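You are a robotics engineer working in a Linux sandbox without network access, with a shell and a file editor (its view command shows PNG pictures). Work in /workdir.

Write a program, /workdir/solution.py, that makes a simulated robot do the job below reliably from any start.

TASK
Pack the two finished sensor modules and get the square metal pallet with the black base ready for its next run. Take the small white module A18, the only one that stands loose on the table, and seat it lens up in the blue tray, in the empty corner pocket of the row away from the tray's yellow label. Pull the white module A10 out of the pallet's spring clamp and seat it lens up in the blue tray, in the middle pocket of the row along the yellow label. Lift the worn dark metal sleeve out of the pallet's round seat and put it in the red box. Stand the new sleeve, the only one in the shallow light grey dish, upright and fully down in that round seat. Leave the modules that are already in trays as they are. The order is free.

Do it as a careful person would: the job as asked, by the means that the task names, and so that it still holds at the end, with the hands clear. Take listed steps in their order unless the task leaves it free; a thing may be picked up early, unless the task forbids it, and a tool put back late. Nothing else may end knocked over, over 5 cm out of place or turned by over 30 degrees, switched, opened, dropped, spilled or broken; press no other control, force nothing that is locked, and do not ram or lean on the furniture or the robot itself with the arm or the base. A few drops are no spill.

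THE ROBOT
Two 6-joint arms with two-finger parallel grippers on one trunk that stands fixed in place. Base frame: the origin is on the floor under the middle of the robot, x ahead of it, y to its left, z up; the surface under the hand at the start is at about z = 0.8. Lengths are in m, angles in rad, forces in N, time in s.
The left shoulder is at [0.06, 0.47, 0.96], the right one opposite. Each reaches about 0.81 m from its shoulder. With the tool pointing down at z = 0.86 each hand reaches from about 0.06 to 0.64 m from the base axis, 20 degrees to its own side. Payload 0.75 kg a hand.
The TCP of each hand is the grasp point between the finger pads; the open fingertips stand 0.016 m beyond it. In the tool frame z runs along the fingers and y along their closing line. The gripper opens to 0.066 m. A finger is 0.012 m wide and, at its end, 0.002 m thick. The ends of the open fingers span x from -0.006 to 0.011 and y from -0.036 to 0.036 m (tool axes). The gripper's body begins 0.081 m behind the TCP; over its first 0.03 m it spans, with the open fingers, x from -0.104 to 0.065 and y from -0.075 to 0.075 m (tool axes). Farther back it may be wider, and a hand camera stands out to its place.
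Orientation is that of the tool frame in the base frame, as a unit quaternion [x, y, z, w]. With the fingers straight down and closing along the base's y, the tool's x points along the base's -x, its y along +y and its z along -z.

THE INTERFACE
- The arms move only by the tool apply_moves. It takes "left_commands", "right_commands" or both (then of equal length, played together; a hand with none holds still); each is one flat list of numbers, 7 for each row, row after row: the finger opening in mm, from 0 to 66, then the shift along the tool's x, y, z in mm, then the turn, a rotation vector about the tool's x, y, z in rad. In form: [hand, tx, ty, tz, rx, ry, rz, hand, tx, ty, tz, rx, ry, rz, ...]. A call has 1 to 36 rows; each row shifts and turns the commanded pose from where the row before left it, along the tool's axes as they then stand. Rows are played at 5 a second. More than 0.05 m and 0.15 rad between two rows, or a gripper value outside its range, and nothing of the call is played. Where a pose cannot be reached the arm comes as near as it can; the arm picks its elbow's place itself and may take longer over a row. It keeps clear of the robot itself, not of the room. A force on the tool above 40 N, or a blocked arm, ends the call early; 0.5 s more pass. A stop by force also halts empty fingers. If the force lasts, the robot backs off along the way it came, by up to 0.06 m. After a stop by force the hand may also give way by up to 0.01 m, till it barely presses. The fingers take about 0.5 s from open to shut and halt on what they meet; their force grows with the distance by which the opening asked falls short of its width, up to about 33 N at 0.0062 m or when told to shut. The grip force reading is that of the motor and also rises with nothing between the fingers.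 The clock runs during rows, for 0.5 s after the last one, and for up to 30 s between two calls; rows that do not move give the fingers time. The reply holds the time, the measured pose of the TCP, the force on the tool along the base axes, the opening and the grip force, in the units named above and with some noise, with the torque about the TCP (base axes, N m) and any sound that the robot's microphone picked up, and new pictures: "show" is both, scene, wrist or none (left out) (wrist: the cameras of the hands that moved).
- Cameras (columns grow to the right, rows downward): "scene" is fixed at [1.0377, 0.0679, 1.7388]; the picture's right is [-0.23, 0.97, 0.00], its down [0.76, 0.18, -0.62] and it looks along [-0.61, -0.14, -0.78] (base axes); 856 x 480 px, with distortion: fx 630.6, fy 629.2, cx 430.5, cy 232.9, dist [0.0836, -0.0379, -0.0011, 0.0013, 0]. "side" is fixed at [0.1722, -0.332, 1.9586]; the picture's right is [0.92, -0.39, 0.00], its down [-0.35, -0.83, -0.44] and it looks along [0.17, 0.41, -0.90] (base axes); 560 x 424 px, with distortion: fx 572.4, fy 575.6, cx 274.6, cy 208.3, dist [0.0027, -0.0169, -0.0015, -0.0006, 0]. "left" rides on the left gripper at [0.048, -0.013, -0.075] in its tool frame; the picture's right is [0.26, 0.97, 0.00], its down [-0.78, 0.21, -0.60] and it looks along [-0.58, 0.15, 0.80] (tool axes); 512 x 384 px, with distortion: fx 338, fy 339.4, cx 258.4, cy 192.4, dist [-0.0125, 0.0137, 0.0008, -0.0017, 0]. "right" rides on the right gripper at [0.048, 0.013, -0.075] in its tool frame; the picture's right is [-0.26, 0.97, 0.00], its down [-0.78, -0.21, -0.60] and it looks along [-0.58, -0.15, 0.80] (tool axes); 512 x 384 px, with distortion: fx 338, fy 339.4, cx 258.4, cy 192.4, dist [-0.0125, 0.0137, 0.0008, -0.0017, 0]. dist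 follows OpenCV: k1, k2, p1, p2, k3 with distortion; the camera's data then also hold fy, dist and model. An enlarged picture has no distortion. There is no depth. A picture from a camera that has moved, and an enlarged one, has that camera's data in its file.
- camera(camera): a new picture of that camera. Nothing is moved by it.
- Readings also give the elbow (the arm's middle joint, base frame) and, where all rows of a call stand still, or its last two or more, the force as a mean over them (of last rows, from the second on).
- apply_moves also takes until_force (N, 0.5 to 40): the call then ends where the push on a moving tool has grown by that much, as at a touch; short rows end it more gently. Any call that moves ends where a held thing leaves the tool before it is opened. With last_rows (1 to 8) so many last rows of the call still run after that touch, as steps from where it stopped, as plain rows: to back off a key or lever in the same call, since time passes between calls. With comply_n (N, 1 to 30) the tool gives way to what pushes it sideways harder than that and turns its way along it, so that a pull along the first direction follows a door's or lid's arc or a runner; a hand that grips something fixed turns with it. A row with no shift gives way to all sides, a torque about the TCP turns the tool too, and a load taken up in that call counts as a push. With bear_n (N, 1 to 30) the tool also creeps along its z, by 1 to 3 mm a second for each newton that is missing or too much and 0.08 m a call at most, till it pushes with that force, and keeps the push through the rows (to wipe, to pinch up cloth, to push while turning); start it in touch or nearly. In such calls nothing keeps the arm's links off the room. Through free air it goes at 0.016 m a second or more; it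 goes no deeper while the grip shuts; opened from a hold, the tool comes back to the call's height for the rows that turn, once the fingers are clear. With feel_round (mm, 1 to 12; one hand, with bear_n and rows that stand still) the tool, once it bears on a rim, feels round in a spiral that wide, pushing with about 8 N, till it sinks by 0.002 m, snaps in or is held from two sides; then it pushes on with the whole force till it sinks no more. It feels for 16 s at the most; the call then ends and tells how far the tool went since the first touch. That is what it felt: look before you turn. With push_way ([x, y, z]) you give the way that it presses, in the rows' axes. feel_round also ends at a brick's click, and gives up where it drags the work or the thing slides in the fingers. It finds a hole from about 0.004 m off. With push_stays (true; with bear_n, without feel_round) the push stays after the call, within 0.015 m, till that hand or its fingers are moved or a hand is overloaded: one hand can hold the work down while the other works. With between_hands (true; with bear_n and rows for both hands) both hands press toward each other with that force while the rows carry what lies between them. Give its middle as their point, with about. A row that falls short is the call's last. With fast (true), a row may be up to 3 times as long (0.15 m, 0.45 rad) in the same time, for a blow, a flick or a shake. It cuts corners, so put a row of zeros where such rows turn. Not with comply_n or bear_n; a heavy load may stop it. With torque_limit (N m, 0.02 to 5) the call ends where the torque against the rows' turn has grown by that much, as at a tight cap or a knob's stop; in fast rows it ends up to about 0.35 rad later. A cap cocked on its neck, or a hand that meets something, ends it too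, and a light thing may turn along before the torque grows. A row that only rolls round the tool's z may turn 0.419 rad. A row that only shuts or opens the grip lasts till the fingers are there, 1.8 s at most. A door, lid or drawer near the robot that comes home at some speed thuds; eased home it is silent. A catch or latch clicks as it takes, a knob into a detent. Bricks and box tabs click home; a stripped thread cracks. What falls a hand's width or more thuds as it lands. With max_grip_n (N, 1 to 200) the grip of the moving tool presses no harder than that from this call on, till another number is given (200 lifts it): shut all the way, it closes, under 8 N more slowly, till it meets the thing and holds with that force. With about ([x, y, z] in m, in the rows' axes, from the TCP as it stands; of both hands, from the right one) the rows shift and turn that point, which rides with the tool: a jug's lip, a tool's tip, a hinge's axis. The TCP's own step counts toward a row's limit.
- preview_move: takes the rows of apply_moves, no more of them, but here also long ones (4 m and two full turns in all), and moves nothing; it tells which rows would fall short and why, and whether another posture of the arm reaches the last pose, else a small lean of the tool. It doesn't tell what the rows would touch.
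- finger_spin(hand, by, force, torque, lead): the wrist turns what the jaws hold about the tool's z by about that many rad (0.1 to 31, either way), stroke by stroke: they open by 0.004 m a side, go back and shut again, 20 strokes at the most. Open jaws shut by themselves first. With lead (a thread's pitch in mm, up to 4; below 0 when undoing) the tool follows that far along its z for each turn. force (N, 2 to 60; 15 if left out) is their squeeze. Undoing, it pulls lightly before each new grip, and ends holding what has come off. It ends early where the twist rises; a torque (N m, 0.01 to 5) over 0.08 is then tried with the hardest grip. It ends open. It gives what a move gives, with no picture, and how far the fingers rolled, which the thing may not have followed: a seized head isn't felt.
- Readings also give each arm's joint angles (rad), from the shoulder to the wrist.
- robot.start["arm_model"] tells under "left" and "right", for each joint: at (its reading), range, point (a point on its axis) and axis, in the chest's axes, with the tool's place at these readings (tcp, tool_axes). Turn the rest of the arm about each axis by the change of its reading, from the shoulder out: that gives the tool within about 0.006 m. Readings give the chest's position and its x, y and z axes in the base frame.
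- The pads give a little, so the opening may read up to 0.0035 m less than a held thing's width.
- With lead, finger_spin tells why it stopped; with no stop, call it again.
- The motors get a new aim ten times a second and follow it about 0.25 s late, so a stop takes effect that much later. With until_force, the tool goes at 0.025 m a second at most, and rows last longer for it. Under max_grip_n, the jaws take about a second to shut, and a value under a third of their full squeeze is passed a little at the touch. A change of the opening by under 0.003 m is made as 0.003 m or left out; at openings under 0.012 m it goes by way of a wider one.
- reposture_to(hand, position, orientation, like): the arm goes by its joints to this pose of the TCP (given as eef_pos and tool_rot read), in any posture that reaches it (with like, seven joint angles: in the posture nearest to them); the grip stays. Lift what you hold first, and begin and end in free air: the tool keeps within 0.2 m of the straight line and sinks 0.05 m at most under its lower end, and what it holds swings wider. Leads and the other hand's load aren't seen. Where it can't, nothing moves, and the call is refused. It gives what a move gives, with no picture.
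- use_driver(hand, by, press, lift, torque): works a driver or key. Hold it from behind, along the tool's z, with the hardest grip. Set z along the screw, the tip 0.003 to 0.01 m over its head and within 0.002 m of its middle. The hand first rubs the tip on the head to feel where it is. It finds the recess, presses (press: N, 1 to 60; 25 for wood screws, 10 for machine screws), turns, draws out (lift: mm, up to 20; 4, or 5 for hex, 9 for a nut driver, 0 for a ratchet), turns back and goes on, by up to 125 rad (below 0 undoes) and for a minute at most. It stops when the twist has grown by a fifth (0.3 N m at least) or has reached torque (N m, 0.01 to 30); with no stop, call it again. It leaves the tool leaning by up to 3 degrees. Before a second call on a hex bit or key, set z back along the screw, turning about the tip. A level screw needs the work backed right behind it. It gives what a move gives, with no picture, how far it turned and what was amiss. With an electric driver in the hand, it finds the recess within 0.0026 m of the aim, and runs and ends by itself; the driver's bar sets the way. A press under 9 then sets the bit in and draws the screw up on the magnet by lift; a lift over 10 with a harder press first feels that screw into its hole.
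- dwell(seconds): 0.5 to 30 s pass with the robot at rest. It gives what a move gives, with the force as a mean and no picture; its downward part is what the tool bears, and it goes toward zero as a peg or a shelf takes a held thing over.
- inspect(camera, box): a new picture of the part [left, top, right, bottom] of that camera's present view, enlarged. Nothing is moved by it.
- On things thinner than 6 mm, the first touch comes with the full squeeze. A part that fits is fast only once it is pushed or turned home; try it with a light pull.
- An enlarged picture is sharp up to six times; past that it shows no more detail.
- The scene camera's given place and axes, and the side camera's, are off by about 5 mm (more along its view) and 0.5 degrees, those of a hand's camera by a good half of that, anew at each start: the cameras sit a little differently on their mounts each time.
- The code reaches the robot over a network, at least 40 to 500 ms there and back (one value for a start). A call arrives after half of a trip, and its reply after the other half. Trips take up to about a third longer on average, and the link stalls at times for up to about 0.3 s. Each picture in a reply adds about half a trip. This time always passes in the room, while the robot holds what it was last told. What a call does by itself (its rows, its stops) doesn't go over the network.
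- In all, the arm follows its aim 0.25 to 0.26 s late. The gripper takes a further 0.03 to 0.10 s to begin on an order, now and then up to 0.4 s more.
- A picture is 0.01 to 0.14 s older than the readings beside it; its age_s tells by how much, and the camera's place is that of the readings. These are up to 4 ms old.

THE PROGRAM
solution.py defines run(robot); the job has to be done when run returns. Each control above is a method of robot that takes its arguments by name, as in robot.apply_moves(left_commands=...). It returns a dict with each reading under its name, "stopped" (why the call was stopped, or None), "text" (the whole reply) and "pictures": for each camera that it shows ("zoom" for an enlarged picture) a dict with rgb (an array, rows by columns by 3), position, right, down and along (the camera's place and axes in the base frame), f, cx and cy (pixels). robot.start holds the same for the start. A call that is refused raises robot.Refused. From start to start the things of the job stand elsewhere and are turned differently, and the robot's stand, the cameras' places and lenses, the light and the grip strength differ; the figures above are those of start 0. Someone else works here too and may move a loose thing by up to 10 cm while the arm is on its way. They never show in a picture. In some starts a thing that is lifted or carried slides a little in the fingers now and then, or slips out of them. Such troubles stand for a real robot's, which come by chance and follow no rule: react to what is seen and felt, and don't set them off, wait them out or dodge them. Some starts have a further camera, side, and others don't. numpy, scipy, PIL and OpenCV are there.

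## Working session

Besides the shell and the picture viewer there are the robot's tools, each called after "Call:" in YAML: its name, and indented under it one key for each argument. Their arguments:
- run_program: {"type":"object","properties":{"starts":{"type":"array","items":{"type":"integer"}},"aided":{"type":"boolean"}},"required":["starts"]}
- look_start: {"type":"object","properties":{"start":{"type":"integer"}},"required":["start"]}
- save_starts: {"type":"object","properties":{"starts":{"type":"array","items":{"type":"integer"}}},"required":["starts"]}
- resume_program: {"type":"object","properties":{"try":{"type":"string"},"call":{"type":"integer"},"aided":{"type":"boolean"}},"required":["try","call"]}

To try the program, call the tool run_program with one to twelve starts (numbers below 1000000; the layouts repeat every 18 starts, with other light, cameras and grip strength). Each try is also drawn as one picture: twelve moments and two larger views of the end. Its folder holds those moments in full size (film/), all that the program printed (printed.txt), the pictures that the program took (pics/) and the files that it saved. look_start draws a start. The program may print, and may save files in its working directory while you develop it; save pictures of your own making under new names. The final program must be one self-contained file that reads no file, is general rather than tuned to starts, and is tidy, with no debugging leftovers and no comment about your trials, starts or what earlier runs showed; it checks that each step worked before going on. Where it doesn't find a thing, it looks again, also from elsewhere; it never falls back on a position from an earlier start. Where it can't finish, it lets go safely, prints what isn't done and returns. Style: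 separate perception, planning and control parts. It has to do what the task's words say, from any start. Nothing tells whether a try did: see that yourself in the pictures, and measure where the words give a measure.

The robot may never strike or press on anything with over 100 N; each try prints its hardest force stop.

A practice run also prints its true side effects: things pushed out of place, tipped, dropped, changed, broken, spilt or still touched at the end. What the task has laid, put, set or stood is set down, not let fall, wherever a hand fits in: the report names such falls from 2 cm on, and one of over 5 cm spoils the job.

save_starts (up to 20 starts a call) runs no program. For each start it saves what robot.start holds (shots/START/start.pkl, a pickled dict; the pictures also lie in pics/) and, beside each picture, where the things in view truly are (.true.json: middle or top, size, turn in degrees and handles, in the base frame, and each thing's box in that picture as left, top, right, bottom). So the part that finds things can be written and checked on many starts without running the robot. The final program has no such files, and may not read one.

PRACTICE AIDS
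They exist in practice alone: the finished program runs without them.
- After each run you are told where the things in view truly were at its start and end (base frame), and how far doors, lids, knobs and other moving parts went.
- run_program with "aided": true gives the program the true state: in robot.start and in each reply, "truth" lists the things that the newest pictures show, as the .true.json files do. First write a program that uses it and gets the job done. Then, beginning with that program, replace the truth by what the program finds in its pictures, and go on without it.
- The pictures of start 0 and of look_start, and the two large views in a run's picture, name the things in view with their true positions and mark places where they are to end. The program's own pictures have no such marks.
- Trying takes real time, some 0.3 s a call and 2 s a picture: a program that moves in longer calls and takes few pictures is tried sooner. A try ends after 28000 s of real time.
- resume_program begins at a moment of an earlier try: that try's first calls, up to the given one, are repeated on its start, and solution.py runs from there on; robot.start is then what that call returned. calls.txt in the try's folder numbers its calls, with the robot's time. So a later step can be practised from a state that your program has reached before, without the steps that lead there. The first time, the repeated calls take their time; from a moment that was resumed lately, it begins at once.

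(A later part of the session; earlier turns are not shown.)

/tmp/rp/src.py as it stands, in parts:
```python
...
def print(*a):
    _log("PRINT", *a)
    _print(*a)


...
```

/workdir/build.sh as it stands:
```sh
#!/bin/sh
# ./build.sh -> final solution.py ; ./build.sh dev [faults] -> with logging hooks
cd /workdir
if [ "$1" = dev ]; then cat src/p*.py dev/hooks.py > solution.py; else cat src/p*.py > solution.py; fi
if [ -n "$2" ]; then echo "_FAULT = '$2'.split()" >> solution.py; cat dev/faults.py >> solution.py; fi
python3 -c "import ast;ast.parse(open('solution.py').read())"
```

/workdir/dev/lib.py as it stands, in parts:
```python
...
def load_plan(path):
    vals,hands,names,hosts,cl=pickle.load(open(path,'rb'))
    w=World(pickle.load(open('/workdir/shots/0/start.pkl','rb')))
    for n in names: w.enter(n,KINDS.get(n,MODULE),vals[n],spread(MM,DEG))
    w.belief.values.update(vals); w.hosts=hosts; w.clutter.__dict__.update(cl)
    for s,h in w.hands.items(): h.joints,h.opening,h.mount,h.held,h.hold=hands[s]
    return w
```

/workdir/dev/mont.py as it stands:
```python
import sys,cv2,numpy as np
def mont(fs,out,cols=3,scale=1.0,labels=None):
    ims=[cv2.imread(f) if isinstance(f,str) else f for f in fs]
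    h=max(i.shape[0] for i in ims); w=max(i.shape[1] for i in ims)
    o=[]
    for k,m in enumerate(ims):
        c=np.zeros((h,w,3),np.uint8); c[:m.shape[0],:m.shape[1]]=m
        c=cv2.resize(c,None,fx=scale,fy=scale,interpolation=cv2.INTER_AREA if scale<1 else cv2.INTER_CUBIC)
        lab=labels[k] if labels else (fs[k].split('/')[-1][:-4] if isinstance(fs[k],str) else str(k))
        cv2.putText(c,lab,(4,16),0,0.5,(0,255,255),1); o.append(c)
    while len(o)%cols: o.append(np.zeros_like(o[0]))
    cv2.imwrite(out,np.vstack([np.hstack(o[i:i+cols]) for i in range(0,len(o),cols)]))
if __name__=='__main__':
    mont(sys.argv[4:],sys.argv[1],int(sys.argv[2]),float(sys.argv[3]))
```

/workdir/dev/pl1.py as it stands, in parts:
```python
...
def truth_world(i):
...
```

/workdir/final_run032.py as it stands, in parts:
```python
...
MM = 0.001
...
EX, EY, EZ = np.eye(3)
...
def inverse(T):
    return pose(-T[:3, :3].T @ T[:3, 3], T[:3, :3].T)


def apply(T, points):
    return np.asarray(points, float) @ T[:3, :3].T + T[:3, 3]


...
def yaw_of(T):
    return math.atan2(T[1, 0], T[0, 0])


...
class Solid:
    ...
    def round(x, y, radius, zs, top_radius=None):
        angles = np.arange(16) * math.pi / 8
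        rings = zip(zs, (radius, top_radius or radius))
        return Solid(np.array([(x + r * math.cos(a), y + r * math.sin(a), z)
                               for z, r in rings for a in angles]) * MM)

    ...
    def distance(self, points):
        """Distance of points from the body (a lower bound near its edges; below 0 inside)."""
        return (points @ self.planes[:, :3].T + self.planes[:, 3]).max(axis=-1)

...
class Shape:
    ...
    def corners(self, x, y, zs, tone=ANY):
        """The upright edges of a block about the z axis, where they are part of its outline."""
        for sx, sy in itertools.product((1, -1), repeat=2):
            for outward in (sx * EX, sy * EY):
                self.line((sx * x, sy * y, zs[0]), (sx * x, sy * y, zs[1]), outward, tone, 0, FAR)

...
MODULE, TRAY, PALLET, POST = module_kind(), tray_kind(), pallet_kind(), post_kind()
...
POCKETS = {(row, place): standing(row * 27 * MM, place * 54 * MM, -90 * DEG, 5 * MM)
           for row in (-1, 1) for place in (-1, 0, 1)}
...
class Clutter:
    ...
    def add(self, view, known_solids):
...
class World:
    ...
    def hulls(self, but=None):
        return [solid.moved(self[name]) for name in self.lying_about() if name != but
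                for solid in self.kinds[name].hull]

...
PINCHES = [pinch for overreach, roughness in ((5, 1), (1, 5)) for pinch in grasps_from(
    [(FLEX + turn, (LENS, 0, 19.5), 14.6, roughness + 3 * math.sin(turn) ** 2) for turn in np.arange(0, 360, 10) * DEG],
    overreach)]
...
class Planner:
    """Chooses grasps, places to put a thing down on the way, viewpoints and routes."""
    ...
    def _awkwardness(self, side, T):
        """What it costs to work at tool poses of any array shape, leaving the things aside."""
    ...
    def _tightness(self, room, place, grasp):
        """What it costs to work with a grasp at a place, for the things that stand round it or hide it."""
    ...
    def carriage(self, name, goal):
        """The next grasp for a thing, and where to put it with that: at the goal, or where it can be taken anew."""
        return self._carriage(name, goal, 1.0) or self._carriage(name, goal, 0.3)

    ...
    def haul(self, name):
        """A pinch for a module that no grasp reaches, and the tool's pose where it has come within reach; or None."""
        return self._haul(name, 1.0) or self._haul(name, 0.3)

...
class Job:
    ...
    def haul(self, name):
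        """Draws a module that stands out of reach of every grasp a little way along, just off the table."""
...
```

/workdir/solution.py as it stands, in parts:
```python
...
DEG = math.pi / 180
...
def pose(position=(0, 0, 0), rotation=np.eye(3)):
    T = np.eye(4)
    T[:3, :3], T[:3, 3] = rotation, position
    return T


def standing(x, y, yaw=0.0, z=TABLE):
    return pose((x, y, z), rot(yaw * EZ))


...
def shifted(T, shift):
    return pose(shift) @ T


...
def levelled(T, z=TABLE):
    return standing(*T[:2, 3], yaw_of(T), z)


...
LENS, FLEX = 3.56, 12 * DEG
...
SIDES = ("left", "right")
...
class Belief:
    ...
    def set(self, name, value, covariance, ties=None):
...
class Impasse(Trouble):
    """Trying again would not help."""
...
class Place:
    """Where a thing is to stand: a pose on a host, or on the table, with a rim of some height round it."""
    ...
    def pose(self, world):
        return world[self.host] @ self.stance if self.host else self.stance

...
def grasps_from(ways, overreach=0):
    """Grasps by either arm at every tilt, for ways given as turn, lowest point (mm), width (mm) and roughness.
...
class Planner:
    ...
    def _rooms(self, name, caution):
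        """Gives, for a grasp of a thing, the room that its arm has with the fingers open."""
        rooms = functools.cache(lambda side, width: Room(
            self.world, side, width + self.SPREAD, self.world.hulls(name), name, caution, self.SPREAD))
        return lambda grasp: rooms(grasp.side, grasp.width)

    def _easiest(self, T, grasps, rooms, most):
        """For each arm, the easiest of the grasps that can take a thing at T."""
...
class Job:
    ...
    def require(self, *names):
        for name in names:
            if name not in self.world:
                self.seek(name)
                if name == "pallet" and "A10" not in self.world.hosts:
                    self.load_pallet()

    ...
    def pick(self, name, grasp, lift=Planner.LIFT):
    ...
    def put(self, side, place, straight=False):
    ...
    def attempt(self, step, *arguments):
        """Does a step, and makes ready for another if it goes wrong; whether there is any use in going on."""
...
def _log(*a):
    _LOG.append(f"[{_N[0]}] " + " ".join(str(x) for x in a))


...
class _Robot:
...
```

View /tmp/sq.png

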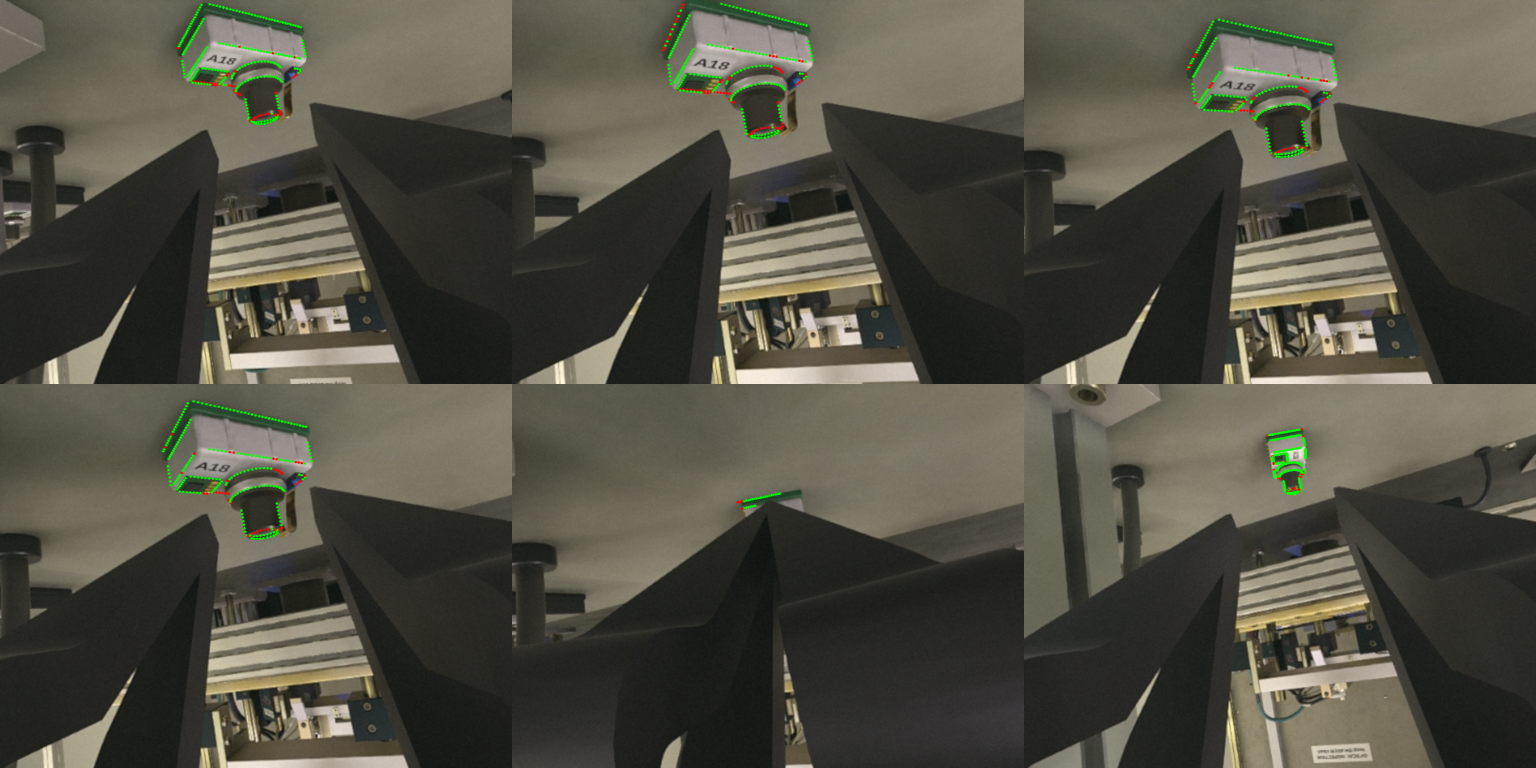

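```bash
cd /workdir && cat > dev/pinchtest.py <<'EOF'


# ---------------------------------------------------------------- pinch experiment (dev only)
_FORCE = [None]
_old_getattr = _Robot.__getattr__


def _ga(s, name):
    call = _old_getattr(s, name)
    def c2(**kw):
        if name == "apply_moves" and _FORCE[0]:
            kw["max_grip_n"] = _FORCE[0]
        return call(**kw)
    return c2


_Robot.__getattr__ = _ga


def _true18():
    for rec in reversed(_REC):
        t = rec[2].get("truth")
        if t and len(t) >= 8 and t[7]["name"] == "round pallet seat":
            return np.array(t[0]["centre"]) * 1000, t[0]["yaw"], t[0]["tilt"]


def _test(j):
    w, P = j.world, j.planner
    j.attempt(j.survey)
    rng = np.random.default_rng(int(abs(w["A18"][0, 3]) * 1e7) % 100000)
    home = w["A18"][:3, 3].copy()
    for k in range(_COUNT):
        def one():
            j.require("A18")
            T, rooms = w["A18"], P._rooms("A18", 1.0)
            for _ in range(60):
                angle = rng.choice(_ANGLES) * rng.choice([-1, 1])
                over = rng.choice(_OVER)
                # angle: of the cable from the way the fingers point (0 = away from the hand)
                cands = []
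                for g in grasps_from([(FLEX + t * DEG, (LENS, 0, 19.5), 14.6, 1) for t in np.arange(0, 360, 10)], over):
                    z = g.pose[:3, 2]
                    if 34 * DEG < math.acos(-z[2]) < 56 * DEG and abs((FLEX - math.atan2(z[1], z[0]) - angle * DEG + math.pi) % (2 * math.pi) - math.pi) < 3 * DEG:
                        cands.append(g)
                found = P._easiest(T, cands, rooms, 3) if {g.side for g in cands} == set(SIDES) else []
                if found:
                    break
            else:
                raise Impasse("none")
            g = found[rng.integers(len(found))]
            force = _FORCES[k % len(_FORCES)]
            _FORCE[0] = force
            state = {}
            arm = j.arms[g.side]
            grip = arm.grip
            def grip2(opening, show=False):
                if opening == 0:
                    state["before"] = _true18()
                r = grip(opening, show)
                if opening == 0:
                    state["after"], state["open"] = _true18(), arm.hand.opening
                return r
            arm.grip = grip2
            ok = "ok"
            try:
                j.pick("A18", g, lift=0.01)
                state["lifted"] = _true18()
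                to = np.clip(home - w["A18"][:3, 3], -0.03, 0.03) * (1, 1, 0)
                j.put(g.side, Place(None, levelled(shifted(w["A18"], to)) @ standing(0, 0, rng.uniform(-0.2, 0.2), 0)), straight=True)
            except Trouble as e:
                ok = str(e)
                raise
            finally:
                del arm.grip
                if "after" in state:
                    b, a = state["before"], state["after"]
                    _log("RES F", force, "angle", angle, "over", over, "tilt %.0f" % math.degrees(math.asin(g.pose[2, 0])), "open %.1f" % (state["open"] * 1000), "moved %.0f turn %.0f tip %s" % (np.linalg.norm(a[0] - b[0]), (a[1] - b[1] + 180) % 360 - 180, a[2]), "lift", state.get("lifted", [0, 0, "-"])[2], "end", _true18()[2], ok)
        if not j.attempt(one):
            break
        P.failures = {s: [] for s in SIDES}
        w.missed.clear()


Job.run = _test
EOF
./build.sh dev && cat dev/pinchtest.py >> solution.py && echo '_COUNT,_ANGLES,_OVER,_FORCES=12,[30,40,50,60,70,90,110,130,150],[5,5,1],[200,5]' >> solution.py && python3 -c "import ast;ast.parse(open('solution.py').read())"
```

```text
(no output)
```

Call:
run_program:
  starts: [2,3,6,13]
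  aided: true

```text
start 2: the program ran to its end; ended at 703 s after 231 calls; force stops 0; side effects: none; picture: runs/034_start2/film.png
truly, at the start (base frame, m): sensor module middle [0.517, -0.031, 0.814], turned 176.0 degrees; blue module tray back right pocket top [0.369, -0.124, 0.805], turned -90.0 degrees; sensor module middle [0.302, 0.126, 0.872], turned -90.0 degrees; blue module tray front middle pocket top [0.315, -0.07, 0.805], turned -90.0 degrees; worn lens sleeve middle [0.353, 0.142, 0.858], turned -90.0 degrees; red reject box middle [0.418, 0.42, 0.817], turned 123.0 degrees; lens sleeve middle [0.527, 0.185, 0.815], turned -90.0 degrees; round pallet seat top [0.353, 0.142, 0.847], turned -90.0 degrees; sensor module middle [0.369, -0.016, 0.819], turned -90.0 degrees; nest jaw middle [0.312, 0.095, 0.852], slid to 0.0004 (shut 0.0, open 0.006); blue module tray middle [0.342, -0.07, 0.807], turned -90.0 degrees; workpiece pallet middle [0.332, 0.13, 0.835], turned -90.0 degrees; sensor module middle [0.529, -0.269, 0.819], turned -88.0 degrees; sleeve dish middle [0.527, 0.185, 0.808], turned -86.0 degrees; sensor module middle [0.583, -0.267, 0.819], turned -88.0 degrees; sensor module middle [0.53, -0.323, 0.819], turned -88.0 degrees
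truly, at the end (base frame, m): sensor module middle [0.516, -0.03, 0.814], turned -19.0 degrees; blue module tray back right pocket top [0.369, -0.124, 0.805], turned -90.0 degrees; sensor module middle [0.302, 0.126, 0.872], turned -90.0 degrees; blue module tray front middle pocket top [0.315, -0.07, 0.805], turned -90.0 degrees; worn lens sleeve middle [0.353, 0.142, 0.858], turned -90.0 degrees; red reject box middle [0.418, 0.42, 0.817], turned 123.0 degrees; lens sleeve middle [0.527, 0.185, 0.815], turned -90.0 degrees; round pallet seat top [0.353, 0.142, 0.847], turned -90.0 degrees; sensor module middle [0.369, -0.016, 0.819], turned -90.0 degrees; blue module tray middle [0.342, -0.07, 0.807], turned -90.0 degrees; nest jaw middle [0.312, 0.095, 0.852], slid to 0.0004 (shut 0.0, open 0.006); sensor module middle [0.529, -0.269, 0.819], turned -88.0 degrees; workpiece pallet middle [0.332, 0.13, 0.835], turned -90.0 degrees; sleeve dish middle [0.527, 0.185, 0.808], turned -86.0 degrees; sensor module middle [0.583, -0.267, 0.819], turned -88.0 degrees; hex key middle [0.632, 0.17, 0.802], turned -78.0 degrees
truly, parts that move: nest jaw slides from 0 (shut) to 6 (open) mm: 0.4 at the start, 0.4 to 0.4 on the way, 0.4 at the end; trim dial turns from -90 (shut) to 90 (open) degrees: 0 at the start, 0 to 0 on the way, 0 at the end; pressure knob turns from -90 (shut) to 45 (open) degrees: 0 at the start, 0 to 0 on the way, 0 at the end; air valve lever turns from 0 (shut) to 90 (open) degrees: 0 at the start, 0 to 0 on the way, 0 at the end; store button slides from 0 (shut) to 3 (open) mm: -0 at the start, -0 to -0 on the way, -0 at the end
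A18 does not sit between the fingers as planned
A18 is not where it was
A18 is not where it was

start 3: the program ran to its end; ended at 698 s after 196 calls; force stops 0; side effects: none; picture: runs/034_start3/film.png
truly, at the start (base frame, m): sensor module middle [0.484, -0.002, 0.814], turned 19.0 degrees; blue module tray back right pocket top [0.327, -0.124, 0.805], turned -90.0 degrees; sensor module middle [0.26, 0.126, 0.872], turned -90.0 degrees; blue module tray front middle pocket top [0.273, -0.07, 0.805], turned -90.0 degrees; worn lens sleeve middle [0.311, 0.142, 0.858], turned -90.0 degrees; red reject box middle [0.317, 0.416, 0.817], turned 7.0 degrees; lens sleeve middle [0.485, 0.185, 0.815], turned -90.0 degrees; round pallet seat top [0.311, 0.142, 0.847], turned -90.0 degrees; sensor module middle [0.327, -0.016, 0.819], turned -90.0 degrees; blue module tray middle [0.3, -0.07, 0.807], turned -90.0 degrees; nest jaw middle [0.27, 0.095, 0.852], slid to 0.0004 (shut 0.0, open 0.006); workpiece pallet middle [0.29, 0.13, 0.835], turned -90.0 degrees; pressure knob middle [0.535, 0.37, 0.866], turned to 0.0 degrees (shut -90.0, open 45.0); sleeve dish middle [0.485, 0.185, 0.808], turned -86.0 degrees; sensor module middle [0.487, -0.269, 0.819], turned -89.0 degrees; sensor module middle [0.541, -0.267, 0.819], turned -89.0 degrees
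truly, at the end (base frame, m): sensor module middle [0.494, -0.035, 0.814], turned -40.0 degrees; blue module tray back right pocket top [0.327, -0.124, 0.805], turned -90.0 degrees; sensor module middle [0.26, 0.126, 0.872], turned -90.0 degrees; blue module tray front middle pocket top [0.273, -0.07, 0.805], turned -90.0 degrees; worn lens sleeve middle [0.311, 0.142, 0.858], turned -90.0 degrees; red reject box middle [0.317, 0.416, 0.817], turned 7.0 degrees; lens sleeve middle [0.485, 0.185, 0.815], turned -90.0 degrees; round pallet seat top [0.311, 0.142, 0.847], turned -90.0 degrees; sensor module middle [0.327, -0.016, 0.819], turned -90.0 degrees; blue module tray middle [0.3, -0.07, 0.807], turned -90.0 degrees; nest jaw middle [0.27, 0.095, 0.852], slid to 0.0004 (shut 0.0, open 0.006); workpiece pallet middle [0.29, 0.13, 0.835], turned -90.0 degrees; sensor module middle [0.487, -0.269, 0.819], turned -89.0 degrees; sleeve dish middle [0.485, 0.185, 0.808], turned -86.0 degrees; sensor module middle [0.541, -0.267, 0.819], turned -89.0 degrees; hex key middle [0.59, 0.17, 0.802], turned -78.0 degrees
truly, parts that move: nest jaw slides from 0 (shut) to 6 (open) mm: 0.4 at the start, 0.4 to 0.4 on the way, 0.4 at the end; pressure knob turns from -90 (shut) to 45 (open) degrees: 0 at the start, 0 to 0 on the way, 0 at the end; trim dial turns from -90 (shut) to 90 (open) degrees: 0 at the start, 0 to 0 on the way, 0 at the end; air valve lever turns from 0 (shut) to 90 (open) degrees: 0 at the start, 0 to 0 on the way, 0 at the end; store button slides from 0 (shut) to 3 (open) mm: -0 at the start, -0 to -0 on the way, -0 at the end
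the fingers did not close on A18
the left arm cannot reach that far
the fingers did not close on A18
A18 is not where it was

start 6: the program ran to its end; ended at 695 s after 226 calls; force stops 0; side effects: none; picture: runs/034_start6/film.png
truly, at the start (base frame, m): sensor module middle [0.493, -0.086, 0.814], turned 79.0 degrees; blue module tray back right pocket top [0.348, -0.074, 0.805], turned -90.0 degrees; sensor module middle [0.281, 0.176, 0.872], turned -90.0 degrees; blue module tray front middle pocket top [0.294, -0.02, 0.805], turned -90.0 degrees; worn lens sleeve middle [0.332, 0.192, 0.858], turned -90.0 degrees; red reject box middle [0.363, 0.466, 0.817], turned 84.0 degrees; lens sleeve middle [0.506, 0.235, 0.815], turned -90.0 degrees; round pallet seat top [0.332, 0.192, 0.847], turned -90.0 degrees; blue module tray middle [0.321, -0.02, 0.807], turned -90.0 degrees; sensor module middle [0.348, 0.034, 0.819], turned -90.0 degrees; nest jaw middle [0.291, 0.145, 0.852], slid to 0.0004 (shut 0.0, open 0.006); workpiece pallet middle [0.311, 0.18, 0.835], turned -90.0 degrees; sleeve dish middle [0.506, 0.235, 0.808], turned -86.0 degrees; sensor module middle [0.508, -0.219, 0.819], turned -89.0 degrees; pressure knob middle [0.585, 0.42, 0.866], turned to 0.0 degrees (shut -90.0, open 45.0); sensor module middle [0.562, -0.217, 0.819], turned -89.0 degrees
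truly, at the end (base frame, m): sensor module middle [0.495, -0.083, 0.814], turned 17.0 degrees; blue module tray back right pocket top [0.348, -0.074, 0.805], turned -90.0 degrees; sensor module middle [0.281, 0.176, 0.872], turned -90.0 degrees; blue module tray front middle pocket top [0.294, -0.02, 0.805], turned -90.0 degrees; worn lens sleeve middle [0.332, 0.192, 0.858], turned -90.0 degrees; red reject box middle [0.363, 0.466, 0.817], turned 84.0 degrees; lens sleeve middle [0.506, 0.235, 0.815], turned -90.0 degrees; round pallet seat top [0.332, 0.192, 0.847], turned -90.0 degrees; sensor module middle [0.508, -0.219, 0.819], turned -89.0 degrees; sensor module middle [0.562, -0.217, 0.819], turned -89.0 degrees; sensor module middle [0.509, -0.273, 0.819], turned -89.0 degrees; black module tray middle [0.536, -0.272, 0.807], turned -89.0 degrees; blue module tray middle [0.321, -0.02, 0.807], turned -90.0 degrees; sensor module middle [0.51, -0.327, 0.819], turned -89.0 degrees; sensor module middle [0.348, 0.034, 0.819], turned -90.0 degrees; nest jaw middle [0.291, 0.145, 0.852], slid to 0.0004 (shut 0.0, open 0.006)
truly, parts that move: nest jaw slides from 0 (shut) to 6 (open) mm: 0.4 at the start, 0.4 to 0.4 on the way, 0.4 at the end; pressure knob turns from -90 (shut) to 45 (open) degrees: 0 at the start, 0 to 0 on the way, 0 at the end; test button slides from 0 (shut) to 3 (open) mm: -0 at the start, -0 to -0 on the way, -0 at the end; trim dial turns from -90 (shut) to 90 (open) degrees: 0 at the start, 0 to 0 on the way, 0 at the end; store button slides from 0 (shut) to 3 (open) mm: -0 at the start, -0 to -0 on the way, -0 at the end
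A18 does not sit between the fingers as planned
A18 does not sit between the fingers as planned

start 13: the program ran to its end; ended at 677 s after 208 calls; force stops 0; side effects: none; picture: runs/034_start13/film.png
truly, at the start (base frame, m): sensor module middle [0.427, -0.081, 0.814], turned 25.0 degrees; blue module tray back right pocket top [0.351, -0.174, 0.805], turned -90.0 degrees; sensor module middle [0.284, 0.076, 0.872], turned -90.0 degrees; blue module tray front middle pocket top [0.297, -0.12, 0.805], turned -90.0 degrees; worn lens sleeve middle [0.335, 0.092, 0.858], turned -90.0 degrees; red reject box middle [0.347, 0.353, 0.817], turned -57.0 degrees; lens sleeve middle [0.509, 0.135, 0.815], turned -90.0 degrees; round pallet seat top [0.335, 0.092, 0.847], turned -90.0 degrees; nest jaw middle [0.294, 0.045, 0.852], slid to 0.0004 (shut 0.0, open 0.006); workpiece pallet middle [0.314, 0.08, 0.835], turned -90.0 degrees; sensor module middle [0.351, -0.066, 0.819], turned -90.0 degrees; blue module tray middle [0.324, -0.12, 0.807], turned -90.0 degrees; sleeve dish middle [0.509, 0.135, 0.808], turned -86.0 degrees; sensor module middle [0.511, -0.319, 0.819], turned -88.0 degrees; pressure knob middle [0.585, 0.32, 0.866], turned to 0.0 degrees (shut -90.0, open 45.0); hex key middle [0.614, 0.12, 0.802], turned -78.0 degrees
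truly, at the end (base frame, m): sensor module middle [0.442, -0.072, 0.814], turned -146.0 degrees; blue module tray back right pocket top [0.351, -0.174, 0.805], turned -90.0 degrees; sensor module middle [0.284, 0.076, 0.872], turned -90.0 degrees; blue module tray front middle pocket top [0.297, -0.12, 0.805], turned -90.0 degrees; worn lens sleeve middle [0.335, 0.092, 0.858], turned -90.0 degrees; red reject box middle [0.347, 0.353, 0.817], turned -57.0 degrees; lens sleeve middle [0.509, 0.135, 0.815], turned -90.0 degrees; round pallet seat top [0.335, 0.092, 0.847], turned -90.0 degrees; sensor module middle [0.351, -0.066, 0.819], turned -90.0 degrees; blue module tray middle [0.324, -0.12, 0.807], turned -90.0 degrees; nest jaw middle [0.294, 0.045, 0.852], slid to 0.0004 (shut 0.0, open 0.006); workpiece pallet middle [0.314, 0.08, 0.835], turned -90.0 degrees; sensor module middle [0.511, -0.319, 0.819], turned -88.0 degrees; sensor module middle [0.565, -0.317, 0.819], turned -88.0 degrees; sleeve dish middle [0.509, 0.135, 0.808], turned -86.0 degrees; sensor module middle [0.512, -0.373, 0.819], turned -88.0 degrees
truly, parts that move: nest jaw slides from 0 (shut) to 6 (open) mm: 0.4 at the start, 0.4 to 0.4 on the way, 0.4 at the end; pressure knob turns from -90 (shut) to 45 (open) degrees: 0 at the start, 0 to 0 on the way, 0 at the end; air valve lever turns from 0 (shut) to 90 (open) degrees: 0 at the start, 0 to 0 on the way, 0 at the end
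A18 is not where it was
the fingers did not close on A18
A18 is not where it was
```

```bash
cd /workdir; grep -h "RES F" runs/034_start*/log.txt | cut -d' ' -f3- | awk '{a=$4<0?-$4:$4; print $2, a, $0}' | sort -n -k1,1 -k2,2 | cut -d' ' -f3-
```

```text
F 5 angle -30 over 1 tilt 35 open 9.0 moved 0 turn 3 tip 0 lift 0 end 0 ok
F 5 angle -30 over 5 tilt -40 open 9.4 moved 1 turn 0 tip 1 lift 1 end 0 ok
F 5 angle -30 over 5 tilt 35 open 9.6 moved 0 turn 3 tip 0 lift 0 end 0 ok
F 5 angle 30 over 1 tilt -40 open 8.9 moved 1 turn -4 tip 0 lift 0 end 0 ok
F 5 angle 30 over 5 tilt 35 open 0.0 moved 15 turn 11 tip 0 lift - end 0 the fingers did not close on A18
F 5 angle 30 over 5 tilt 45 open 8.9 moved 1 turn -11 tip 0 lift 0 end 0 ok
F 5 angle 40 over 5 tilt 35 open 9.6 moved 0 turn -24 tip 1 lift 1 end 0 ok
F 5 angle 40 over 5 tilt 45 open 9.0 moved 2 turn -21 tip 1 lift 0 end 0 ok
F 5 angle -50 over 1 tilt 45 open 8.8 moved 2 turn 15 tip 2 lift 2 end 0 ok
F 5 angle -50 over 5 tilt 40 open 8.8 moved 1 turn 22 tip 0 lift 0 end 0 ok
F 5 angle -50 over 5 tilt 45 open 9.6 moved 1 turn 20 tip 1 lift 1 end 0 ok
F 5 angle 50 over 5 tilt 40 open 8.6 moved 8 turn -12 tip 0 lift - end 0 A18 does not sit between the fingers as planned
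F 5 angle -60 over 5 tilt -40 open 8.9 moved 9 turn 13 tip 0 lift 0 end 0 ok
F 5 angle -60 over 5 tilt -40 open 9.0 moved 3 turn 35 tip 1 lift 1 end 0 ok
F 5 angle -70 over 5 tilt -35 open 12.9 moved 2 turn 0 tip 0 lift 2 end 0 ok
F 5 angle 70 over 5 tilt 40 open 9.0 moved 3 turn -26 tip 0 lift 0 end 0 ok
F 5 angle -90 over 5 tilt -35 open 13.3 moved 2 turn 0 tip 0 lift 1 end 0 ok
F 5 angle -90 over 5 tilt -35 open 13.3 moved 2 turn 1 tip 0 lift 0 end 0 ok
F 5 angle -90 over 5 tilt -35 open 13.4 moved 3 turn 3 tip 1 lift 1 end 0 A18 is not where it was
F 5 angle 130 over 5 tilt -40 open 9.5 moved 1 turn 24 tip 1 lift 1 end 0 ok
F 200 angle 30 over 5 tilt -35 open 8.9 moved 1 turn -25 tip 1 lift 1 end 0 ok
F 200 angle 40 over 1 tilt 40 open 0.0 moved 28 turn 7 tip 0 lift - end 0 the fingers did not close on A18
F 200 angle 40 over 5 tilt 35 open 8.5 moved 3 turn -29 tip 1 lift 1 end 0 ok
F 200 angle -50 over 1 tilt -35 open 8.3 moved 1 turn 18 tip 1 lift 1 end 0 ok
F 200 angle -50 over 5 tilt -35 open 8.8 moved 2 turn 27 tip 1 lift 0 end 0 ok
F 200 angle 50 over 5 tilt -35 open 11.8 moved 1 turn -2 tip 1 lift 1 end 0 ok
F 200 angle 50 over 5 tilt -45 open 8.6 moved 3 turn -29 tip 1 lift 1 end 0 ok
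F 200 angle -60 over 1 tilt -35 open 8.5 moved 1 turn 22 tip 2 lift 2 end 0 ok
F 200 angle -60 over 5 tilt -35 open 11.1 moved 1 turn 0 tip 1 lift 1 end 0 ok
F 200 angle -60 over 5 tilt -35 open 8.5 moved 2 turn 29 tip 1 lift 1 end 0 ok
F 200 angle 60 over 5 tilt -45 open 8.9 moved 4 turn -36 tip 1 lift 1 end 0 ok
F 200 angle 60 over 5 tilt 40 open 8.5 moved 4 turn -46 tip 2 lift 1 end 0 ok
F 200 angle -70 over 1 tilt -40 open 11.8 moved 2 turn 2 tip 3 lift 4 end 0 ok
F 200 angle 70 over 1 tilt -35 open 0.0 moved 36 turn -162 tip 0 lift - end 0 the fingers did not close on A18
F 200 angle 70 over 5 tilt -40 open 8.8 moved 4 turn -46 tip 1 lift 0 end 0 ok
F 200 angle -90 over 5 tilt -35 open 12.5 moved 1 turn 2 tip 4 lift 6 end 0 ok
F 200 angle -90 over 5 tilt 40 open 8.8 moved 3 turn 72 tip 2 lift - end 2 A18 does not sit between the fingers as planned
F 200 angle 90 over 5 tilt -50 open 13.3 moved 2 turn 1 tip 1 lift 2 end 0 ok
F 200 angle 90 over 5 tilt 45 open 13.2 moved 3 turn 1 tip 1 lift 2 end 0 ok
F 200 angle -110 over 5 tilt -35 open 13.3 moved 3 turn 0 tip 3 lift 3 end 0 ok
F 200 angle 110 over 1 tilt 50 open 12.4 moved 1 turn 1 tip 3 lift - end 3 A18 does not sit between the fingers as planned
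F 200 angle -130 over 5 tilt -35 open 8.7 moved 2 turn -30 tip 3 lift 3 end 0 ok
F 200 angle -150 over 1 tilt -35 open 8.7 moved 2 turn -30 tip 3 lift 3 end 0 ok
```

```bash
cd /workdir && cat dev/cov4.py; cat > dev/sq2.py <<'EOF'
from lib import *
import time
w=load_plan('/workdir/runs/033_start216/plan061.pkl'); P=Planner(w)
print({n:(w[n][:2,3]*1000).round() for n in w.kinds}, yaw_of(w['post'])/DEG)
goal=Place('tray',POCKETS[1,-1],4*MM,1.5*MM)
T0=w['A18']
for x,y,yaw in ((.602,-.073,36),(.648,-.086,-19)):
    w.belief.values['A18']=standing(x,y,yaw*DEG)
    t=time.time(); r=P.carriage('A18',goal); print('carriage',r and (r[0].side,r[0].roughness,r[1].host),time.time()-t)
    for caution in (1,0.3):
        rooms=P._rooms('A18',caution)
        for g in P._easiest(w['A18'],PINCHES,rooms,8):
            T=w['A18']@g.pose
            print(caution,g.side,'r %.1f'%g.roughness,'tilt %.0f'%math.degrees(math.asin(g.pose[2,0])),'dir %.0f'%math.degrees(math.atan2(T[1,2],T[0,2])),'awk %.1f'%P._awkwardness(g.side,T),'tight %.1f'%P._tightness(rooms(g),w['A18'],g))
    r=P.haul('A18'); print('haul',r and (r[0].roughness,math.degrees(math.asin(r[0].pose[2,0])),(r[1]@inverse(r[0].pose))[:3,3]))
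EOF
cd dev && python3 sq2.py
```

```text
from pl1 import *
R=pickle.load(open(f'/tmp/c3_{sys.argv[1]}.pkl','rb'))
if sys.argv[1]=='1': R+=[(7,standing(.651,.010,-100*DEG),{'now.3':99})]
else: R+=[(8,standing(.596,-.082,-140*DEG),{'now.3':99})]
last=None
for i,T,o in R:
    if o.get('now.3',0)<99: continue
    if i!=last: w,v=truth_world(i); P=Planner(w); w.belief.values['A10']=w['tray']@POCKETS[-1,0]; last=i
    w.belief.values['A18']=T; t0=time.time(); r=P.haul('A18'); s=''
    if r:
        E=r[1]@inverse(r[0].pose); w.belief.values['A18']=E; pl=P.carriage('A18',Place('tray',POCKETS[1,-1],.004,.0015))
        s='%s r%.0f t%.0f -> %s %.0f %s'%(r[0].side[0],r[0].roughness,math.degrees(math.asin(r[0].pose[2,0])),((E-T)[:2,3]*1000).round().astype(int),wrap(yaw_of(E)-yaw_of(T))/DEG,'ok' if pl else 'NO')
    print(i,(T[:2,3]*1000).round().astype(int),s,'%.0fs'%(time.time()-t0),end=' | ',flush=True)
{'pallet': array([405., 128.]), 'tray': array([415., -72.]), 'box': array([402., 352.]), 'dish': array([599., 183.]), 'post': array([ 541., -155.]), 'A10': array([388., -74.]), 'worn': array([399., 349.]), 'new': array([600., 184.]), (1, 1): array([442., -18.]), 'A18': array([558., -32.])} -0.2919310424823716
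carriage None 1.0924324989318848
1 right r 7.2 tilt -60 dir -12 awk 8.5 tight 2.9
0.3 right r 3.2 tilt -50 dir -12 awk 7.6 tight 2.9
0.3 right r 3.2 tilt -55 dir -12 awk 7.7 tight 2.0
0.3 right r 3.2 tilt -60 dir -12 awk 8.6 tight 1.4
0.3 right r 7.2 tilt 45 dir -12 awk 6.4 tight 2.8
0.3 right r 7.2 tilt -50 dir -12 awk 7.3 tight 2.5
0.3 right r 7.2 tilt -55 dir -12 awk 7.5 tight 1.7
0.3 right r 7.2 tilt -60 dir -12 awk 8.5 tight 1.1
haul (7.25, -59.99999999999999, array([ 0.527, -0.073,  0.8  ]))
carriage None 0.9548499584197998
haul None
```

```bash
cd /workdir && grep -h "TRUTH A18 moved" runs/0[12]*/log.txt runs/03*/log.txt 2>/dev/null | sed -E 's/ +/ /g' | python3 -c "
import sys,re,numpy as np
seen=set()
for l in sys.stdin:
    m=re.findall(r'-?\d+',l.split('moved')[1]); a=np.array(m[:3],float); b=np.array(m[3:6],float); d=np.linalg.norm((b-a)[:2])
    if d>25 and a[2]==814 and tuple(b) not in seen:
        seen.add(tuple(b)); print(a[:2].astype(int),b[:2].astype(int),'%.0f'%d,end=' | ')
"; cat > dev/cov6.py <<'EOF'
from pl1 import *
rng=np.random.default_rng(int(sys.argv[1])); out=[]
for i in [[0,7,14,5,17,2,9,16,12],[1,8,11,15,6,3,4,10,13]][int(sys.argv[1])]:
    w,v=truth_world(i); P=Planner(w); w.belief.values['A10']=w['tray']@POCKETS[-1,0]; T0=w['A18']; s=''
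    n=0
    while n<(24 if i in (0,1,7,8,14,5,11,15,17) else 8):
        a,d=rng.uniform(0,2*math.pi),rng.uniform(.03,.1); T=shifted(T0,(d*math.cos(a),d*math.sin(a),0))
        if min(so.distance(apply(T,MODULE.corners[:8])+2*MM*EZ).min() for so in w.hulls('A18'))<0.003: continue
        n+=1; w.belief.values['A18']=T
        r=P.carriage('A18',Place('tray',POCKETS[1,-1],.004,.0015))
        if r: c='.' if not r[0].roughness else 'r' if r[0].width>0.015 else 't'
        else:
            r=P.haul('A18'); c='X' if not r else 'h' if r[0].roughness<4.5 else 's'
        s+=c; out.append((i,T,c))
    print(i,s,[tuple((T[:2,3]*1000).round().astype(int).tolist()) for j,T,c in out if j==i and c=='X'],flush=True)
    pickle.dump(out,open(f'/tmp/c6_{sys.argv[1]}.pkl','wb'))
EOF
cd dev; export OMP_NUM_THREADS=1; (timeout 560 python3 cov6.py 0 > /tmp/c60.txt 2>&1 & timeout 560 python3 cov6.py 1 > /tmp/c61.txt 2>&1; wait); echo; cat /tmp/c60.txt /tmp/c61.txt
```

```text
[450  37] [523 -21] 93 | [564  72] [585  21] 55 | [ 657 -156] [ 571 -135] 89 | [427 -81] [ 423 -132] 51 | [551   7] [619  25] 70 | [517 -31] [464  52] 98 | [576 -17] [596 -82] 68 | [ 657 -156] [ 712 -139] 58 | [602  39] [618  89] 52 | [576 -17] [503   9] 77 | [ 657 -156] [ 601 -156] 56 | [602  33] [651  10] 54 | [277 -98] [ 249 -190] 96 | [484  -2] [528  29] 54 | [491  49] [535  96] 64 | [ 281 -104] [ 239 -189] 95 | [564  30] [547  83] 56 | [517 -31] [574 -83] 77 | [484  -2] [399  22] 88 | [491  49] [467  -1] 55 | [ 328 -119] [ 350 -183] 68 | [493 -86] [466 -37] 56 | [576 -17] [537  52] 79 | [ 642 -106] [ 589 -144] 65 | [ 279 -124] [ 270 -214] 90 | [564  30] [578 -56] 87 | [564  30] [539 -39] 73 | [602  33] [616 -54] 88 | [576 -17] [520 -28] 57 | 
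0 rrXrr.XrrrrX.rhrrr..r.rr [(600, -118), (608, -82), (663, -33)]
7 hXhrhXXXXshhrrhXrXhXhXXh [(661, 13), (690, -10), (692, 41), (698, 22), (669, -23), (633, 18), (670, 18), (637, 3), (627, -31), (588, 90)]
14 rttr.rttrrtrrrtrrrttrtrr []
5 r.r.rrtrrr.r.r.rrrr...rr []
17 .....r..r.r...r..r...... []
2 ........ []
9 ........ []
16 r.r..rrr []
12 ........ []
1 .r.r....r...X.r...r..... [(680, 20)]
8 ...Xs..s.X.s.X...r...... [(631, -88), (609, -109), (619, -98)]
11 rhr.r.r.r.r...rrr.r....r []
15 X..X....rX..rr.h.rh..X.. [(700, -49), (672, -11), (666, -16), (729, -62)]
6 ..r..... []
3 .r...... []
4 ........ []
10 ....rr.. []
13 ........ []
```

```bash
cd /workdir && for r in 2 3 6 13; do grep -nE "STEER|RES F" runs/034_start$r/log.txt | sed -E 's/ +/ /g' | awk '/STEER/{l2=l1; l1=l0; l0=$0} /RES F/{ if ($0 !~ / ok$/ || $0 ~ /moved [89] /) print "'$r'", l0, "\n      ", $0}' | cut -c1-170; done
```

```text
2 100:[26] STEER 5 miss [ 0.4 -0.6 -0.6] 
       103:[27] RES F 200 angle -90 over 5 tilt 40 open 8.8 moved 3 turn 72 tip 2 lift - end 2 A18 does not sit between the fingers as planned
2 232:[70] STEER 1 miss [0.9 0.4 0.9] 
       255:[78] RES F 5 angle -90 over 5 tilt -35 open 13.4 moved 3 turn 3 tip 1 lift 1 end 0 A18 is not where it was
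3 378:[117] STEER 1 miss [-0.9 -0.2 -1.4] 
       400:[126] RES F 5 angle -60 over 5 tilt -40 open 8.9 moved 9 turn 13 tip 0 lift 0 end 0 ok
3 484:[155] STEER 2 miss [ 1. 0.4 -0.4] 
       486:[156] RES F 5 angle 30 over 5 tilt 35 open 0.0 moved 15 turn 11 tip 0 lift - end 0 the fingers did not close on A18
3 584:[186] STEER 3 miss [-0.2 -0.5 -0.1] 
       586:[187] RES F 200 angle 40 over 1 tilt 40 open 0.0 moved 28 turn 7 tip 0 lift - end 0 the fingers did not close on A18
6 153:[45] STEER 1 miss [-0.2 0.1 0.3] 
       156:[46] RES F 5 angle 50 over 5 tilt 40 open 8.6 moved 8 turn -12 tip 0 lift - end 0 A18 does not sit between the fingers as planned
6 304:[97] STEER 3 miss [ 0.5 -0.2 -0.6] 
       307:[98] RES F 200 angle 110 over 1 tilt 50 open 12.4 moved 1 turn 1 tip 3 lift - end 3 A18 does not sit between the fingers as planned
13 280:[84] STEER 4 miss [ 0.2 -1.2 0.4] 
       282:[85] RES F 200 angle 70 over 1 tilt -35 open 0.0 moved 36 turn -162 tip 0 lift - end 0 the fingers did not close on A18
```

```bash
cd /workdir && ./build.sh dev && cat dev/pinchtest.py >> solution.py && echo '_COUNT,_ANGLES,_OVER,_FORCES=14,[20,30,30,40,40,50,50,60,70,140],[9],[6]' >> solution.py
```

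```text
(no output)
```

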